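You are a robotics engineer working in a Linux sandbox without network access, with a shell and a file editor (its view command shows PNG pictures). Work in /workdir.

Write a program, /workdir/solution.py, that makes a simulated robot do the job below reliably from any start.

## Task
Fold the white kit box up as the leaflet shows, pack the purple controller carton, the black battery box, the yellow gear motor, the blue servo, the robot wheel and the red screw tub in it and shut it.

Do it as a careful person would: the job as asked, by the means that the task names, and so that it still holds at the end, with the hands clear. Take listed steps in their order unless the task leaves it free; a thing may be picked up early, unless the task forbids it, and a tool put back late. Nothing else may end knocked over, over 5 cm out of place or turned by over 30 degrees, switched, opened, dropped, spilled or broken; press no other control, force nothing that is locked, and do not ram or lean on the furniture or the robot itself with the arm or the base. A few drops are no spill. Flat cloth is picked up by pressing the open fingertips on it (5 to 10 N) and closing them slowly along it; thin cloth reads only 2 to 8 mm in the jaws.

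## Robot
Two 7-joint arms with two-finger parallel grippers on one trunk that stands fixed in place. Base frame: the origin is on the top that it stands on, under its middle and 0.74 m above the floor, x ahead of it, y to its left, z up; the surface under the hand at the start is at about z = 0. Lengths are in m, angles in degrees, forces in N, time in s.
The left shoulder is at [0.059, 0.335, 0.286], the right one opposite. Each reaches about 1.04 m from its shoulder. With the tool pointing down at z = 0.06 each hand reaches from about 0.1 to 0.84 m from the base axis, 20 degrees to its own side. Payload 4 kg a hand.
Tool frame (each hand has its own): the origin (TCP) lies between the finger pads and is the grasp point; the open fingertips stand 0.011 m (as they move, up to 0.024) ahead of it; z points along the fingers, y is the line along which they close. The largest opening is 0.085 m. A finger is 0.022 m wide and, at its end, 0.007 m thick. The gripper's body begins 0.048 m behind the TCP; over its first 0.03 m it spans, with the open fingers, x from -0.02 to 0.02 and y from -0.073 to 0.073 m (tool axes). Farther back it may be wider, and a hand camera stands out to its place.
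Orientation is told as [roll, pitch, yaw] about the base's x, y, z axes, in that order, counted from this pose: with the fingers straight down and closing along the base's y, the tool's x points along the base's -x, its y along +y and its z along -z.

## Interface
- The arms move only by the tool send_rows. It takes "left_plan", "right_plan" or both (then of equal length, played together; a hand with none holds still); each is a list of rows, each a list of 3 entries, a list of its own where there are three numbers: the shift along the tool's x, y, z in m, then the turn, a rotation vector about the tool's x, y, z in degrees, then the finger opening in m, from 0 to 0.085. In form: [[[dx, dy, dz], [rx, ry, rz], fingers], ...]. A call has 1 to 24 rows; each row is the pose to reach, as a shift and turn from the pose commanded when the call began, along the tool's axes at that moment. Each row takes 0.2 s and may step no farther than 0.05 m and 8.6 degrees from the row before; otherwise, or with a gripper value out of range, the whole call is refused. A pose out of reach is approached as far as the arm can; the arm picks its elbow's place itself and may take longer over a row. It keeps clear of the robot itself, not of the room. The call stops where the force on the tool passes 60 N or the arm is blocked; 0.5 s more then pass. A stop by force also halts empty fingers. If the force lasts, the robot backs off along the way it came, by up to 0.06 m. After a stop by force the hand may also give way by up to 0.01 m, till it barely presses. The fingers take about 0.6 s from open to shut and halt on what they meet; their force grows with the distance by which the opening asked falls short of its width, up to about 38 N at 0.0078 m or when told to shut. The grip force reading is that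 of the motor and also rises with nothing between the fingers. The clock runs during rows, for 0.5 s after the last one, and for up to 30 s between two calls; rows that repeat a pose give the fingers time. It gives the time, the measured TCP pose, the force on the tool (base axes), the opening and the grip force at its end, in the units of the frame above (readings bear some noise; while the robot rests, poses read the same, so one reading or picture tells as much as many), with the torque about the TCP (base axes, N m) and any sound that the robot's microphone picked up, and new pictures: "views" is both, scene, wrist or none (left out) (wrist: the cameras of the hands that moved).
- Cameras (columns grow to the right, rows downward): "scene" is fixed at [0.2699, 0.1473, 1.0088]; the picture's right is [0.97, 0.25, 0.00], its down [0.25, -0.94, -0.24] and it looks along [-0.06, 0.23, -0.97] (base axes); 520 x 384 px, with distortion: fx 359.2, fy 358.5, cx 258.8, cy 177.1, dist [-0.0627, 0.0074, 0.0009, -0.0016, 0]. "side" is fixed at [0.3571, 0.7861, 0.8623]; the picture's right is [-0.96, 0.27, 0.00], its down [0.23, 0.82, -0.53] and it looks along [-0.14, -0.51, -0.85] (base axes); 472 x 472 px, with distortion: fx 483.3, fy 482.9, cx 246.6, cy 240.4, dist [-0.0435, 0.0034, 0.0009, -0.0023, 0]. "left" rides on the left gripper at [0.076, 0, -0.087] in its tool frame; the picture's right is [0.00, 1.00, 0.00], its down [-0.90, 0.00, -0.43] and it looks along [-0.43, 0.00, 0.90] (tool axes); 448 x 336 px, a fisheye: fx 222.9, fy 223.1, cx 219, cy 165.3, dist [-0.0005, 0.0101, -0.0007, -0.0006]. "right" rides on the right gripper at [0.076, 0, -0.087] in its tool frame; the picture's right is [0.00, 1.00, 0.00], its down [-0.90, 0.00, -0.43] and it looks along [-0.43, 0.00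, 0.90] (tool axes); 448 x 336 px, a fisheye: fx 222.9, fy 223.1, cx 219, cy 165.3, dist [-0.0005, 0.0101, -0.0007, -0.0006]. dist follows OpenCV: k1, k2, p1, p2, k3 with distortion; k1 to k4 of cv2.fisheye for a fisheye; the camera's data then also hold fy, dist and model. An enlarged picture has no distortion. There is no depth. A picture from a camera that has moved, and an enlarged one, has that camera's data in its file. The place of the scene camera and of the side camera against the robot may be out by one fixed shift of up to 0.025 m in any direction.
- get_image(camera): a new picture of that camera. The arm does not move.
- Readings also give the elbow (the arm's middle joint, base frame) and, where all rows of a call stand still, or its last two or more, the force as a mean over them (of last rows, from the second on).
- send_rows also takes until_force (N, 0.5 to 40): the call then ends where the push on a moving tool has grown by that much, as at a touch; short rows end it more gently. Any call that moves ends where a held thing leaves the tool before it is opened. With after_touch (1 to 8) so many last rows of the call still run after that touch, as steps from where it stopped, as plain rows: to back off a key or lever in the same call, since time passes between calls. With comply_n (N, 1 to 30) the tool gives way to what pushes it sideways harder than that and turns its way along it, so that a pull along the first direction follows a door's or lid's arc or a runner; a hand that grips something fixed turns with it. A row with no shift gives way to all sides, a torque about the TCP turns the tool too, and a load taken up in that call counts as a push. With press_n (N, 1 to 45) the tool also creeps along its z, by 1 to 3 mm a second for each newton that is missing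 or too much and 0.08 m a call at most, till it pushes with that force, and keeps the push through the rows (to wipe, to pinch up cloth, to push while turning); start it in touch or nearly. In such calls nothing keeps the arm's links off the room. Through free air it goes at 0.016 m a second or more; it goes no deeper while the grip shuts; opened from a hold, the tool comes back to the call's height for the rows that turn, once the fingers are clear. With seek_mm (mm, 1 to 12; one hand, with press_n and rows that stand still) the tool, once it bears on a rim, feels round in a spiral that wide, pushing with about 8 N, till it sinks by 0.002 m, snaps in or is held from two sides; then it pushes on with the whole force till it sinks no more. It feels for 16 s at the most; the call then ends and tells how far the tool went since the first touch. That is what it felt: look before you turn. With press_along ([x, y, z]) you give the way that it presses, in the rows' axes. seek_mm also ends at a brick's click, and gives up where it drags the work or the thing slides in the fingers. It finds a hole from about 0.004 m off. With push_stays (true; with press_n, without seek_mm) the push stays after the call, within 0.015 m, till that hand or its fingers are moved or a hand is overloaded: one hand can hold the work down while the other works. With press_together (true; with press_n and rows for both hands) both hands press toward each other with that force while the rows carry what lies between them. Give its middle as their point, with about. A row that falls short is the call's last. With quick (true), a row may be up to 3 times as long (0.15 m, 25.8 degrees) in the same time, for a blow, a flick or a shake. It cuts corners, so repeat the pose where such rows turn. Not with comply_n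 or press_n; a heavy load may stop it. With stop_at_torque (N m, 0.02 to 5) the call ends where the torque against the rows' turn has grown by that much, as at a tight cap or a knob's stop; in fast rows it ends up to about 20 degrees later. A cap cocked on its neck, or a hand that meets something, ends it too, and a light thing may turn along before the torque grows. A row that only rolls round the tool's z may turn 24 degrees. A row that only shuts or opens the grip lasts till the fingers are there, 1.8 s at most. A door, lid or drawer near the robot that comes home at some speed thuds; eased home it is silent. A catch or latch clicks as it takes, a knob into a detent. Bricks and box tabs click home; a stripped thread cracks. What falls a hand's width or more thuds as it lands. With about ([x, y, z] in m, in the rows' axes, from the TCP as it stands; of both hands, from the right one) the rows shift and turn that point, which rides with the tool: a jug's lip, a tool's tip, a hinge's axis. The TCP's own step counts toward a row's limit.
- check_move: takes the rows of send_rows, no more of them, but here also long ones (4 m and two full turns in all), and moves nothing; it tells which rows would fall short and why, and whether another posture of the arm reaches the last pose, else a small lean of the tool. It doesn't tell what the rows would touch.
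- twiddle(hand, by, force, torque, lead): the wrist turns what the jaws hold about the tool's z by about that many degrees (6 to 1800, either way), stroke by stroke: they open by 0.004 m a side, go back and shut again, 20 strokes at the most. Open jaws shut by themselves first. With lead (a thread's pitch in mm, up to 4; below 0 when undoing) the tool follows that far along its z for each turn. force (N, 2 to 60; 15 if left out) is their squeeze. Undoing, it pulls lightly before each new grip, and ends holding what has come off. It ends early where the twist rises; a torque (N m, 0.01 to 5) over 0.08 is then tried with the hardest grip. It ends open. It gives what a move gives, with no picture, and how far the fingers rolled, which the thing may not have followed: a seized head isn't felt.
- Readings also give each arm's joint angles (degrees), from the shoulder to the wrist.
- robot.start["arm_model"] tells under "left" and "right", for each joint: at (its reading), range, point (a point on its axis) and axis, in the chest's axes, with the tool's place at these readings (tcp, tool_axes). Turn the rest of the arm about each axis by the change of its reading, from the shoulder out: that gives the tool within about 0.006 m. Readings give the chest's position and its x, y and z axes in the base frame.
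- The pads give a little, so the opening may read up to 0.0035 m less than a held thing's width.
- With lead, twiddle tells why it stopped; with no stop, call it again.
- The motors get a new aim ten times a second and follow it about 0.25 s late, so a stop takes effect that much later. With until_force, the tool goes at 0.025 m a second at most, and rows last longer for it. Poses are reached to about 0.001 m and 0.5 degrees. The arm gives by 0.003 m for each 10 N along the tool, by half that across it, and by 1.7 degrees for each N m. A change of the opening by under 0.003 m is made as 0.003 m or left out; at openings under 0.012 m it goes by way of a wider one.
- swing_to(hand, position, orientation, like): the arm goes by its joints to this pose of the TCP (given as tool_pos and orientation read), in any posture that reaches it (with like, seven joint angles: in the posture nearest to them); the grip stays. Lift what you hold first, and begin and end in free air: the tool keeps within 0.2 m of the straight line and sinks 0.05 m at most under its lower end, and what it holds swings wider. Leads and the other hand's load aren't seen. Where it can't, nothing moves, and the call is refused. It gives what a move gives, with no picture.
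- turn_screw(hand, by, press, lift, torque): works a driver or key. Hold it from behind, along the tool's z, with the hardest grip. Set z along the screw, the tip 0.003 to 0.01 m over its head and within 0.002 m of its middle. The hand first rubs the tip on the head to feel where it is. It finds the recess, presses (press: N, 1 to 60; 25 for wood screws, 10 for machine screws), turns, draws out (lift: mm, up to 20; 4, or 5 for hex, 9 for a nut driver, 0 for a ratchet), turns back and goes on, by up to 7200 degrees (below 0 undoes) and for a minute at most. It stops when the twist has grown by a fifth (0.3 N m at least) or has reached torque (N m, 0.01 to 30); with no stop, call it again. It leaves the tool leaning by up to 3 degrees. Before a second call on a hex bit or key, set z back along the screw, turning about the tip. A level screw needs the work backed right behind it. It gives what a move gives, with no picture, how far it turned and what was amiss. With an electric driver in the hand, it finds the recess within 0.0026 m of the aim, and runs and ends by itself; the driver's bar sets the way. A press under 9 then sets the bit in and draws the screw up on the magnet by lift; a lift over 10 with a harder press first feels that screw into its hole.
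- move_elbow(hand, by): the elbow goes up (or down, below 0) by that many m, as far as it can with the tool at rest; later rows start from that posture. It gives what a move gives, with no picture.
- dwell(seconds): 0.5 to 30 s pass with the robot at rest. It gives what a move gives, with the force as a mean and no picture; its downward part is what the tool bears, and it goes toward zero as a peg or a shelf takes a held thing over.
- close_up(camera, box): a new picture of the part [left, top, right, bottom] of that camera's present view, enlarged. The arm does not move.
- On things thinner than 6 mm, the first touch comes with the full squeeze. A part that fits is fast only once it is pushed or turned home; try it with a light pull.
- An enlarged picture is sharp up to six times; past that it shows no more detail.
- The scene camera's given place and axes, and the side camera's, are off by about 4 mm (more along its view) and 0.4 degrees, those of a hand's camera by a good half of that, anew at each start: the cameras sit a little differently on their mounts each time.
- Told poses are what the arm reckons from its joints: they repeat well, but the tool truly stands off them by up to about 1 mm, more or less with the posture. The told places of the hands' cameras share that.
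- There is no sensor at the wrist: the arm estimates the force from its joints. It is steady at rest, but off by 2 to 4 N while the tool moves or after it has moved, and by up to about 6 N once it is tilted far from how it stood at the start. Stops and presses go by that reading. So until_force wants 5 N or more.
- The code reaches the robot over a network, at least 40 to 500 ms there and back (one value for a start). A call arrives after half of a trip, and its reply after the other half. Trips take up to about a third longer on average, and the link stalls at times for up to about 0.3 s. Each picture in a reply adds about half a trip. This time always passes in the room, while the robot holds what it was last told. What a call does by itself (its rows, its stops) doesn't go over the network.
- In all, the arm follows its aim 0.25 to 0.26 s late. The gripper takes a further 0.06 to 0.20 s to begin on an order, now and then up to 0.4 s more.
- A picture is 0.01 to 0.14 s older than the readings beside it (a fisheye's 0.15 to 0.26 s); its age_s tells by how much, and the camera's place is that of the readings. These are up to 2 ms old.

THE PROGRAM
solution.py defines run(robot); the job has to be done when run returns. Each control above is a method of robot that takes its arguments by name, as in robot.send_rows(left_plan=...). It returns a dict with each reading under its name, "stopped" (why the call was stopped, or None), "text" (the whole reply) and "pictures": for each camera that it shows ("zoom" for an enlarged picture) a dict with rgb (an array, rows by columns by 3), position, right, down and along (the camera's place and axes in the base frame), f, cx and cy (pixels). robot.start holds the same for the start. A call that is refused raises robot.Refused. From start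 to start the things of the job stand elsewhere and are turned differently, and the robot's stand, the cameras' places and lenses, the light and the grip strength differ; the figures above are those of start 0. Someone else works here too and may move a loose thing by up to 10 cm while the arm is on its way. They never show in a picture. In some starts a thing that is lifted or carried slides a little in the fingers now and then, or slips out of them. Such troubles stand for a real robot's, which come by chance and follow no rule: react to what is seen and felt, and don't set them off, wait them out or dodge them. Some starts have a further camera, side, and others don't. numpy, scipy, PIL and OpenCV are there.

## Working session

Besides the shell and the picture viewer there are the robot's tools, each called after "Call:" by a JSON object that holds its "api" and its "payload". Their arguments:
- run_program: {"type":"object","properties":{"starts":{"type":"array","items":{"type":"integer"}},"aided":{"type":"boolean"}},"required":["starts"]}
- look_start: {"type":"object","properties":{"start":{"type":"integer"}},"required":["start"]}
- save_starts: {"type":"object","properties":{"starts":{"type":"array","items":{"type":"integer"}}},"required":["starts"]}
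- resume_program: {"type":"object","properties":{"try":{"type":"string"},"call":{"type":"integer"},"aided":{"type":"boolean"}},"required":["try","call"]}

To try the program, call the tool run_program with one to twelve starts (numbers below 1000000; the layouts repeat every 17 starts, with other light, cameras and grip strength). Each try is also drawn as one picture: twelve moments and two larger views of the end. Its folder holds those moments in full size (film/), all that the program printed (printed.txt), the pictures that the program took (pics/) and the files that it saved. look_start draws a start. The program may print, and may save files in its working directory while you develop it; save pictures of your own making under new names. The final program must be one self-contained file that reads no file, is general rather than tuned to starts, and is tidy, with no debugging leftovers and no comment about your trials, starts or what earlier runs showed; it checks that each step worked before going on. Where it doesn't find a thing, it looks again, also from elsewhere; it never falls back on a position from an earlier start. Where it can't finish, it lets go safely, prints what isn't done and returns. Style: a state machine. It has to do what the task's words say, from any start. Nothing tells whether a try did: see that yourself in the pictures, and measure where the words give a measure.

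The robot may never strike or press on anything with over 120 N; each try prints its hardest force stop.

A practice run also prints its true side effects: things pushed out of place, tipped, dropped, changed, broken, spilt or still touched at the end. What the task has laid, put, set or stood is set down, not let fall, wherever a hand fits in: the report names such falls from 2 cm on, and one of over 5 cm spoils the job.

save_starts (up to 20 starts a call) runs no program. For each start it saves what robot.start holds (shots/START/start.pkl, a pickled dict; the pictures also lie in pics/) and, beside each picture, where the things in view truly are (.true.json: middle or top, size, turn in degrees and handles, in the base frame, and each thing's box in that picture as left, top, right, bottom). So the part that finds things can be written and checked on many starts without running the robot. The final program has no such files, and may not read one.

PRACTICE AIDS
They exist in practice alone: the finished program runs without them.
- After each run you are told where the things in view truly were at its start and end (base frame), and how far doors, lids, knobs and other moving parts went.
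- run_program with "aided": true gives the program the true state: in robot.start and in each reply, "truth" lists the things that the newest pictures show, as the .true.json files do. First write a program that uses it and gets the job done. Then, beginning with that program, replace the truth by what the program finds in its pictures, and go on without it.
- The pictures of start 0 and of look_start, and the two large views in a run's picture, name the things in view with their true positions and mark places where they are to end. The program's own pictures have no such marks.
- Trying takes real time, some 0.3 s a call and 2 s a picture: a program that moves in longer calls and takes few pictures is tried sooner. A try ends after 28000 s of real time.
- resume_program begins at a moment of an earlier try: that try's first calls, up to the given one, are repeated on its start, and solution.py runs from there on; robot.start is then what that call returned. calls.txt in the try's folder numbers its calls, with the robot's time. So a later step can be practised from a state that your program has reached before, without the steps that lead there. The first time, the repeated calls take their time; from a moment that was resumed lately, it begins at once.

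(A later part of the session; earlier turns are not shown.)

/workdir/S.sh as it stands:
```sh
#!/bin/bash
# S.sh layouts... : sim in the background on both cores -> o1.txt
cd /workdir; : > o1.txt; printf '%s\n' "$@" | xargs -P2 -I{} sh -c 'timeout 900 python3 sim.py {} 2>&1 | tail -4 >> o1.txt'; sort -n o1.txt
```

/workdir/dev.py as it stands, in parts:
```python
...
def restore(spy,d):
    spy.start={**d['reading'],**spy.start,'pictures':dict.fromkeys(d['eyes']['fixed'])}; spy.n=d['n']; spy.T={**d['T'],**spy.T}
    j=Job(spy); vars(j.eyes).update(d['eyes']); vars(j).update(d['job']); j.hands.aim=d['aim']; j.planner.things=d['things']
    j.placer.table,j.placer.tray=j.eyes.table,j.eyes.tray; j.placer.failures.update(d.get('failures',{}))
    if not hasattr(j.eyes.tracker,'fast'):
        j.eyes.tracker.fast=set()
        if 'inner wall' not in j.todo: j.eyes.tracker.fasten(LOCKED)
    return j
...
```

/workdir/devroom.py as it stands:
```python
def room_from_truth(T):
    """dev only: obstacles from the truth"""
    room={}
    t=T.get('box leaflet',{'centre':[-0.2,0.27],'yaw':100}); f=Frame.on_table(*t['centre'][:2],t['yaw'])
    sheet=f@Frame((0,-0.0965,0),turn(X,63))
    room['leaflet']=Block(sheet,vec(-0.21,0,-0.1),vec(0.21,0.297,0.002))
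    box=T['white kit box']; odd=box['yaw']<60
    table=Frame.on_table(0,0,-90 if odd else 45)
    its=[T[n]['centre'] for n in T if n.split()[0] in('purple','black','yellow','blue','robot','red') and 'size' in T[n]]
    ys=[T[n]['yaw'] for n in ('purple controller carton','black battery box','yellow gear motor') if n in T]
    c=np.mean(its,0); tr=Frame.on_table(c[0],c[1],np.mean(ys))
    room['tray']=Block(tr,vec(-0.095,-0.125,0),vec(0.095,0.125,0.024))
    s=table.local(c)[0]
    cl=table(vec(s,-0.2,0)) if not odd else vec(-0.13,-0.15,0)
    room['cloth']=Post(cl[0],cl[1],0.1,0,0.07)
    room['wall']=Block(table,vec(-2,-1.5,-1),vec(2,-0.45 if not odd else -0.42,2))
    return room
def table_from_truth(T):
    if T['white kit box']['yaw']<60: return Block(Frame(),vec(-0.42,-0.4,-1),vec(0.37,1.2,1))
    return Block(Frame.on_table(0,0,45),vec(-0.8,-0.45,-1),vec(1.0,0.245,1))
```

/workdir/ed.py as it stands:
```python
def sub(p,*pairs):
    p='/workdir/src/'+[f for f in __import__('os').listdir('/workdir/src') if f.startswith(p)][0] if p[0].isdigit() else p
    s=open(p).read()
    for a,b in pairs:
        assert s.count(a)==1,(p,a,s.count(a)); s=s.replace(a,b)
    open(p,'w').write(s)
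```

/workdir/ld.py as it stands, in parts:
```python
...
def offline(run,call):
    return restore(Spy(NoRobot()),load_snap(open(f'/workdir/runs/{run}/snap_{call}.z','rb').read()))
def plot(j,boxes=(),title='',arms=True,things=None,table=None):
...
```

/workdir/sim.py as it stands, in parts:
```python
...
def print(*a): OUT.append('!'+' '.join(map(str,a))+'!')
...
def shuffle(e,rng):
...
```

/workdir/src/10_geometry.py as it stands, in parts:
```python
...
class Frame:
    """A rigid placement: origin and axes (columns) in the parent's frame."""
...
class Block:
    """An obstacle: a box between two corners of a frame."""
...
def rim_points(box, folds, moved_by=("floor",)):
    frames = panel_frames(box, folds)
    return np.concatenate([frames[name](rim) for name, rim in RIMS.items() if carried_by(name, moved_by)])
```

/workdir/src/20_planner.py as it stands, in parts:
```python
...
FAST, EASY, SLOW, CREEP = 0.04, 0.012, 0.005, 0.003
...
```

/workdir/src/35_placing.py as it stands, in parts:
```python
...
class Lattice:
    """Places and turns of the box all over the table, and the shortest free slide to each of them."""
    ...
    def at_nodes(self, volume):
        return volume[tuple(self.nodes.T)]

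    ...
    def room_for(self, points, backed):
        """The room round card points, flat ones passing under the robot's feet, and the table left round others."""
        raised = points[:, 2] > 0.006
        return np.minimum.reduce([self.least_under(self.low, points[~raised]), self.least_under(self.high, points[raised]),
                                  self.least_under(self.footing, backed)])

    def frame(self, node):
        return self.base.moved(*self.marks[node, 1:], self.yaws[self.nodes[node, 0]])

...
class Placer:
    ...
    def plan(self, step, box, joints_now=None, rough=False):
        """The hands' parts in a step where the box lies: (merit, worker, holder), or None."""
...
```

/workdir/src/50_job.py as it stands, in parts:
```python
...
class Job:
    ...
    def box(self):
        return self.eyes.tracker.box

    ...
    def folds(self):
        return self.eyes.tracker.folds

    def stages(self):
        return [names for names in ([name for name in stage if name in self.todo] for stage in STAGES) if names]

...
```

```bash
cd /workdir && cat sim.py
```

```text
import os; os.environ['OMP_NUM_THREADS']='1'; os.environ['OPENBLAS_NUM_THREADS']='1'
exec(open('/workdir/ld.py').read())
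OUT=[]
def print(*a): OUT.append('!'+' '.join(map(str,a))+'!')
class Fake:
    class Refused(Exception): pass
    def __init__(s,st):
        s.start=st; s.arms={h:Arm(h,st) for h in HANDS}; s.q={h:np.radians(st[h+'_joint angles']) for h in HANDS}; s.w={h:0.085 for h in HANDS}; s.t=0; s.n=0; s.T={}; s.job=None; s.worst={}
        s.aim={h:s.fk(h) for h in HANDS}
    def fk(s,h): return tuple(a[0] for a in s.arms[h].forward(s.q[h][None])[:2])
    def reply(s,**k):
        r=dict(stopped=None,time=s.t,**k); s.n+=1
        for h in HANDS:
            p,a=s.fk(h); w=s.w[h]; j=s.job
            if j.step in KINDS and w==0 and (j.held or p[2]<0.05): w=KINDS[j.step].width
            r.update({h+'_tool_pos':p,h+'_orientation':Rotation.from_matrix(a@TOOL_DOWN).as_euler('xyz',degrees=True),h+'_width':w,h+'_joint angles':np.degrees(s.q[h]),h+'_wrist_force':[0,0,0]})
        return r
    def hit(s,what):
        S={h:s.arms[h].spheres(s.q[h][None],s.w[h]) for h in HANDS}; j=s.job
        g={'arms':gap_between(S['left'],S['right'],ARM_RADII)[0]}
        for h in HANDS:
            g['stand']=min(g.get('stand',1),clearance(POLE+ARM_BASE[OTHER[h]],S[h],ARM_RADII)[0])
            for n,o in j.planner.things.items():
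                if n!='tray' or j.step not in KINDS: g[n]=min(g.get(n,1),clearance([o],S[h],ARM_RADII)[0])
        for n,v in g.items():
            if v<-0.004 and os.environ.get('DBG'):
                _print(n,j.step,what,round(v*1000),{h:np.degrees(s.q[h]).round() for h in HANDS}); _print([(c.hand,c.room,np.degrees(c.joints).round()) for c in j.plan[1:] if c]); _tb.print_stack(limit=7); sys.exit()
            if v<0.001: s.worst[n,ab(j.step or 'x'),what]=min(s.worst.get((n,ab(j.step or 'x'),what),1),v)
    def send_rows(s,**k):
        plans={h:k[h+'_plan'] for h in HANDS if h+'_plan' in k}; base=dict(s.aim); extra={}
        for i in range(len(next(iter(plans.values())))):
            for h,rows in plans.items():
                sh,tw,w=rows[i]; p=base[h][0]+base[h][1]@sh; a=base[h][1]@Rotation.from_rotvec(tw,degrees=True).as_matrix()
                q=np.clip(s.arms[h].refine(s.q[h],p,a),-JOINT_LIMITS-0.02,JOINT_LIMITS+0.02)
                for _ in range(6):
                    q2=s.arms[h].refine(q,p,a)
                    if (np.abs(q2)<JOINT_LIMITS+0.02).all(): q=q2; break
                    q=np.clip(q2,-JOINT_LIMITS+0.05,JOINT_LIMITS-0.05)
                s.q[h]=q; s.w[h]=w; s.aim[h]=(p,a)
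                if np.linalg.norm(s.fk(h)[0]-p)>0.004: extra={'out of reach':1}; s.aim[h]=s.fk(h)
            s.t+=0.2
            if i%2==0: s.hit('rows')
        s.t+=0.8; return s.reply(**extra)
    def swing_to(s,hand,position,orientation,like):
        q=s.arms[hand].refine(np.radians(like),np.array(position),Rotation.from_euler('xyz',orientation,degrees=True).as_matrix()@TOOL_DOWN); q0=s.q[hand]
        for f in np.linspace(0,1,12): s.q[hand]=q0+f*(q-q0); s.hit('swing')
        s.t+=1+np.degrees(np.abs(q-q0).max())/18; s.aim[hand]=s.fk(hand); return s.reply()
class FakeEyes(Eyes):
    def look(s,*c): return [None]*len(c)
    def find_all(s,v): s.tracker.put_box(s.box0,0.0005); s.table,s.tray=s.R['table'],s.R['tray']; return True
    def obstacles(s,v): return s.R['things']
    def follow_box(s,views,outcomes=None,reach=0):
        t=s.tracker; d=min(t.doubt(),0.004)*0.4; t.put_box(t.box.moved(*s.rng.normal(0,1,3)*(d,d,d*200)),0.0003); t.cov[3:15,3:15]*=0; t.cov+=1e-9*np.eye(len(t.cov)); t.cov[3:18,3:18]=1e-5*np.eye(15)
        if outcomes: s.votes=s.votes*0; s.votes[-1]=999
        return 'seen'
    def find_item(s,name,views,near=None,reach=0):
        j=s.robot.job
        if np.linalg.norm(near-j.box.origin)<0.08 and j.step==name and j.tries[name]: s.true[name]=j.box@slot_of(KINDS[name])
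        if name not in j.todo: s.true[name]=j.box@slot_of(KINDS[name])
        s.items[name]=s.true[name]; return True
def shuffle(e,rng):
    R=e.R; tb=R['table'].frame; lf=R['things']["leaflet's foot"].frame; old=R['tray']; cells=MAP_GRID[R['things']['heaps'].field<0]
    if tb.local(lf.origin)[1]>0: tb=Frame(tb.origin,tb.axes@turn(Z,180))
    U=rng.uniform
    while True:
        box=tb.moved(U(0.08,0.19),U(0.055,0.135),U(64,102)); leaf=tb.moved(U(0.04,0.17),U(-0.235,-0.15),U(168,194)); tray=tb.moved(U(0.455,0.505),U(0.13,0.178),U(164,198))
        th={**R['things'],"leaflet": Block(leaf @ LEAFLET_SLOPE, vec(-0.21, 0, -0.1), vec(0.21, 0.297, 0.002)),"leaflet's foot": Block(leaf, vec(-0.21, -0.0965, 0), vec(0.21, 0.0965, 0.004)),"tray": Block(tray, vec(-0.095, -0.125, 0), vec(0.095, 0.125, 0.024))}
        rim=box(rim_points(Frame(),{})); outl=lambda f,a,b:f(dense_outline(np.array([(-a,-b,0.01),(a,-b,0.01),(a,b,0.01),(-a,b,0.01)]),0.01))
        if clearance(list(th.values()),rim)>0.002 and clearance(STAND,box(RIMS['floor']+0.01*Z))>0.025 and clearance(STAND+[th['heaps'],th['back of the room']],outl(leaf,.21,.0965))>0.005 and clearance(STAND+[th['heaps'],th["leaflet's foot"]],outl(tray,.095,.125))>0.005: break
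    if abs(wrap(old.yaw-tray.yaw))>90: tray=tray.moved(0,0,180)
    e.true={n:tray@Frame(old.local(f.origin),old.axes.T@f.axes) for n,f in e.true.items()}; R['things'],R['tray'],e.box0=th,tray,box
def simulate(i,seed=0):
    k=27 if i%17==10 else i; st=lib.start(k); T=lib.truth(k); r=Fake(st); j=r.job=Job(r); OUT.clear(); fr=lambda t:Frame.on_table(*t['centre'][:2],t['yaw'])
    j.planner.random=np.random.default_rng(seed)
    e=j.eyes=FakeEyes(r,j.hands); e.R=load_snap(open(f'/workdir/rooms/{i%17}.z','rb').read()); e.rng=np.random.default_rng(seed); e.box0=fr(T['white kit box']); e.true={n:fr(T[n]) for n in KINDS}
    h=e.R['things']['heaps']; e.R['things']['heaps']=Heaps((h.field<0)&(np.linalg.norm(MAP_GRID-e.R['tray'].origin,axis=-1)<0.42)&(clearance(STAND+[e.R['things']["leaflet's foot"]],MAP_GRID[:,:,None])>0.07),0.08)
    if seed>=10: shuffle(e,np.random.default_rng(seed*17+i))
    def logged(n):
        f=getattr(j,n)
        def g():
            if n=='fold': OUT.append('%s:%s%d'%(ab(j.step),j.plan[1].hand[0],j.plan[0]*1000))
            if n in('slide','fold','fetch','stow'): j.snap=snap_of(j)
            if n=='lock': j.hands.clicks=2
            b=j.box; t0=time.process_time()
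            try: res=f()
            except Trouble:
                open(f'/workdir/runs/sim/snap_{i*100+seed}.z','wb').write(j.snap); raise
            if n=='slide': OUT.append('[%d,%d,%d %ds]'%(*(j.box.origin[:2]*100),j.box.yaw,time.process_time()-t0) if apart(b,j.box,FLOOR_CORNERS)>0.001 else '[none]')
            if n=='give_up': open(f'/workdir/runs/sim/snap_{i*100+seed}.z','wb').write(j.snap)
            if n=='fetch': OUT.append('+')
            return res
        setattr(j,n,g)
    for n in ('slide','fold','fetch','stow','lock','give_up'): logged(n)
    t0=time.process_time(); j.run()
    _print(i,seed,'OK' if not j.todo else 'FAIL','t=%d cpu=%d n%d'%(r.t,time.process_time()-t0,j.placer.nudge*1000),' '.join(OUT[:-1])[:700],{' '.join(k):round(v*1000) for k,v in r.worst.items()} or '',flush=True)
os.makedirs('/workdir/runs/sim',exist_ok=True)
if __name__=='__main__':
    for a in sys.argv[1:]: simulate(*map(int,a.split(':')))
```

```bash
cd /workdir && cat > /tmp/e.py <<'E'
from ed import sub
sub('30',('''a side is better, since squeezing the front wall works its tabs loose."""''','''the front wall is held gently, or its tabs would work loose."""'''),
('''        out, price = (-0.0024, 0.008) if name == "front wall" else (0.0, 0.0)
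''','''        out, shut, price = (-0.0024, 0.004, 0.005) if name == "front wall" else (0.0, 0.0, 0.0)
'''),('(out, along, 0.026, 0, SLOW)]','(out, along, 0.026, shut, SLOW)]'))
E
PYTHONPATH=. python3 /tmp/e.py
python3 - <<'E'
s=open('sim.py').read()
s=s.replace('''    if seed>=10: shuffle(e,np.random.default_rng(seed*17+i))
''','''    if seed>=10: shuffle(e,np.random.default_rng(seed*17+i))
    th=e.R['things']
    for n,top in (('tray',0.024),("leaflet's foot",0.004)): f=Frame(th[n].frame.origin*(1,1,0),th[n].frame.axes); th[n]=Block(f,th[n].half*(-1,-1,0)-Z,th[n].half*(1,1,0)+Z*top)
''')
open('sim.py','w').write(s)
E
cat > q30.py <<'E'
import os; os.environ['OMP_NUM_THREADS']='1'
from ld import *
j=offline('sim',int(sys.argv[1])); j.placer.nudge=float(sys.argv[2]) if len(sys.argv)>2 else 0
th=j.planner.things
for n,top in (('tray',0.024),("leaflet's foot",0.004)): f=Frame(th[n].frame.origin*(1,1,0),th[n].frame.axes); th[n]=Block(f,th[n].half*(-1,-1,0)-Z,th[n].half*(1,1,0)+Z*top)
P=j.placer; stages=j.stages(); print(stages[0],j.box.origin,j.box.yaw)
rim=rim_points(Frame(),{n:a for n,a in j.folds.items() if abs(a)>8})
L=Lattice(j.box,j.planner.room,P.table,rim,True,P.nudge); print('nodes',len(L.nodes))
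st=P.ahead[stages[0][0]]
fit=L.at_nodes(np.minimum(L.room_for(st.sweep,st.backing),L.room)); ok=np.flatnonzero(fit>0.005); print('fit',len(ok))
rng=np.random.default_rng(0); good=[]
t=time.time()
for n in rng.permutation(ok)[:1500]:
    p=P.plan(st,L.frame(n),rough=True)
    if p: good.append((p[0],n))
good.sort(reverse=True); print(len(good),time.time()-t)
for m,n in good[:12]: f=L.frame(n); print(round(m*1000),f.origin[:2].round(2),round(f.yaw),round(L.way[n],2))
import collections
print(collections.Counter((round(L.frame(n).origin[0]*10),round(L.frame(n).origin[1]*10)) for n in rng.permutation(len(L.nodes))[:2000]).most_common(30))
cv2.imwrite('v/a.png',cv2.resize(plot(j,[(j.box,j.folds)]+[(L.frame(n),j.folds) for m,n in good[:2]]),None,fx=2,fy=2))
E
python3 q30.py 500 0; python3 q30.py 500 0.028
```

```text
['back wall'] [ 0.1942 -0.0325  0.    ] -8.463517741241194
nodes 38
fit 0
0 4.38690185546875e-05
[((2, 0), 32), ((2, -1), 6)]
['back wall'] [ 0.1942 -0.0325  0.    ] -8.463517741241194
nodes 38
fit 0
0 4.482269287109375e-05
[((2, 0), 32), ((2, -1), 6)]
```

View /workdir/v/a.png

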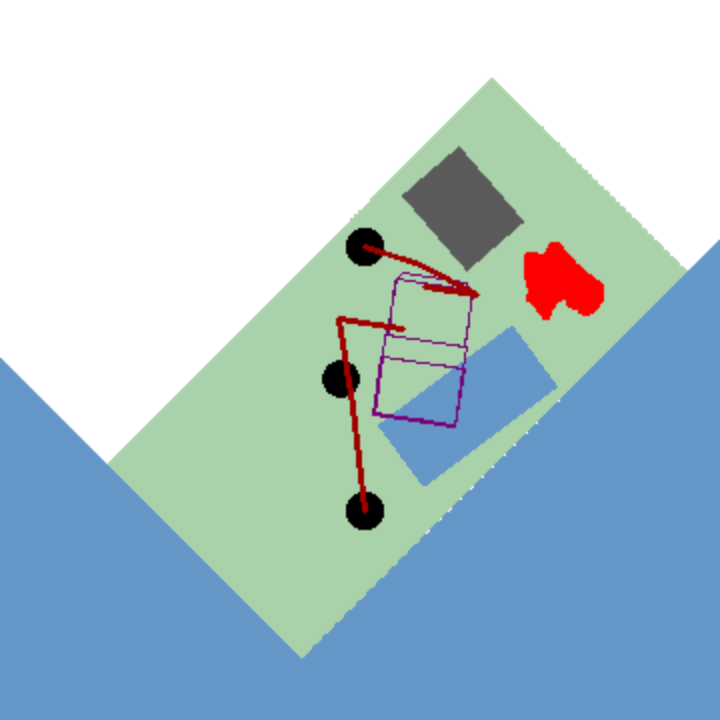

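```bash
cd /workdir && python3 - <<'E'
s=open('dev.py').read()
s=s.replace('''    j.placer.table,j.placer.tray=j.eyes.table''','''    th=j.planner.things
    for n,top in (('tray',0.024),("leaflet's foot",0.004)):
        if n in th: th[n]=Block(Frame(th[n].frame.origin*(1,1,0),th[n].frame.axes),th[n].half*(-1,-1,0)-Z,th[n].half*(1,1,0)+Z*top)
    j.placer.table,j.placer.tray=j.eyes.table''')
open('dev.py','w').write(s)
E
(./S.sh 5 12 13 9 0 8 11 16 > /dev/null 2>&1 &) ; sleep 570; cut -c1-520 o1.txt
```

```text
5 0 OK t=909 cpu=113 n0 [13,14,125 1s] ls:r4 [9,9,125 1s] rs:r2 [14,15,131 10s] lfe:l20 [14,12,117 6s] rfe:r11 [15,14,127 4s] rbe:r3 [11,15,137 2s] [15,14,127 2s] lbe:r1 fw:l12 [15,16,63 7s] [12,13,67 7s] iw:r0 lw:l15 [18,16,92 3s] rw:l12 [20,17,91 3s] tf:l8 [21,16,91 2s] [20,17,91 2s] bw:r0 + + + + + + [4,15,86 2s] ld:l7 
12 0 OK t=1044 cpu=145 n7 [12,15,123 1s] ls:r7 [10,9,123 1s] [none] rs:r0 [14,15,134 7s] lfe:l19 [17,10,115 5s] rfe:l18 [16,11,115 3s] rbe:r5 [13,16,135 1s] [14,17,135 1s] lbe:r2 [12,13,125 9s] fw:l10 [14,12,65 7s] iw:r4 lw:l15 [19,17,95 6s] rw:l12 tf:l8 [-4,17,54 4s] bw:l7 + + + [-5,15,49 4s] + [-6,14,49 10s] + + [-5,15,49 3s] + [-6,15,54 4s] ld:l8 
13 0 OK t=850 cpu=119 n0 [15,15,112 1s] ls:r15 [9,8,127 2s] rs:r9 lfe:l12 [18,14,123 10s] lbe:r21 rfe:r14 [18,12,129 11s] rbe:r6 fw:l9 [12,13,69 9s] [12,12,64 9s] iw:r4 lw:l14 [17,13,84 3s] rw:l10 [26,17,90 5s] tf:r13 [25,16,90 3s] [26,17,90 3s] bw:r7 + + + + + + [25,16,85 1s] [26,17,89 2s] [25,16,89 11s] ld:r-2 
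9 0 OK t=959 cpu=95 n0 [18,21,143 1s] [16,20,143 1s] ls:r0 [4,18,178 4s] rs:r9 lbe:r8 [2,17,144 5s] lfe:r12 [2,18,144 4s] rbe:r10 [18,14,134 2s] rfe:l6 fw:l9 [12,13,75 7s] iw:r2 lw:l11 [18,16,89 4s] rw:l7 tf:l9 [0,16,85 3s] [-2,17,79 4s] bw:l3 + + [11,14,74 3s] + + + + + [5,15,79 2s] ld:l6 {'leaflet ls rows': -3, "leaflet's foot ls rows": -3}
0 0 OK t=922 cpu=127 n14 [22,25,133 1s] ls:r10 [2,13,153 1s] rs:r14 lfe:r10 [5,18,153 3s] rbe:r3 [3,18,158 2s] [2,20,163 2s] lbe:r0 [0,13,164 3s] rfe:r7 [8,14,120 11s] fw:l12 [28,25,110 8s] [29,26,115 9s] iw:l2 tf:r15 lw:r9 [27,27,140 3s] rw:r18 [28,28,141 4s] bw:l3 + + + + + + [none] [none] [5,16,85 11s] ld:l3 {'leaflet iw rows': -8}
8 0 OK t=869 cpu=133 n0 [20,22,139 3s] ls:r14 [4,13,159 2s] rs:r8 [17,18,130 12s] lbe:r18 lfe:l14 [21,16,125 13s] rfe:l18 rbe:r11 fw:l19 [12,14,75 10s] [13,13,70 9s] iw:r0 lw:l11 [30,25,140 5s] rw:r16 [28,27,141 7s] tf:r9 [27,26,140 4s] [28,27,140 4s] bw:l0 + + + + + + [6,16,90 11s] ld:l3 
11 0 OK t=867 cpu=108 n0 ls:r15 [21,23,53 10s] rs:l12 rfe:l16 lfe:r16 [13,16,49 3s] lbe:r13 [17,19,-1 5s] rbe:r11 [17,18,-5 9s] fw:r10 [17,15,-14 11s] iw:l9 rw:r21 tf:l10 [17,14,-54 13s] lw:l19 bw:l15 + + [22,13,-44 4s] + + + [23,14,-44 3s] + [22,13,-44 4s] ld:l5 
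16 0 OK t=921 cpu=127 n0 [15,11,138 4s] [13,11,138 4s] ls:r8 [19,18,48 10s] rs:r14 rfe:r17 lfe:r16 lbe:r15 [16,18,5 5s] rbe:r2 [25,25,40 11s] [25,26,41 12s] fw:r-1 iw:l10 [11,12,-53 15s] lw:l18 rw:r18 tf:l16 bw:l13 + [18,12,-14 7s] + + + + + ld:l8 {'leaflet fw rows': -3, "leaflet's foot fw rows": -2}
```

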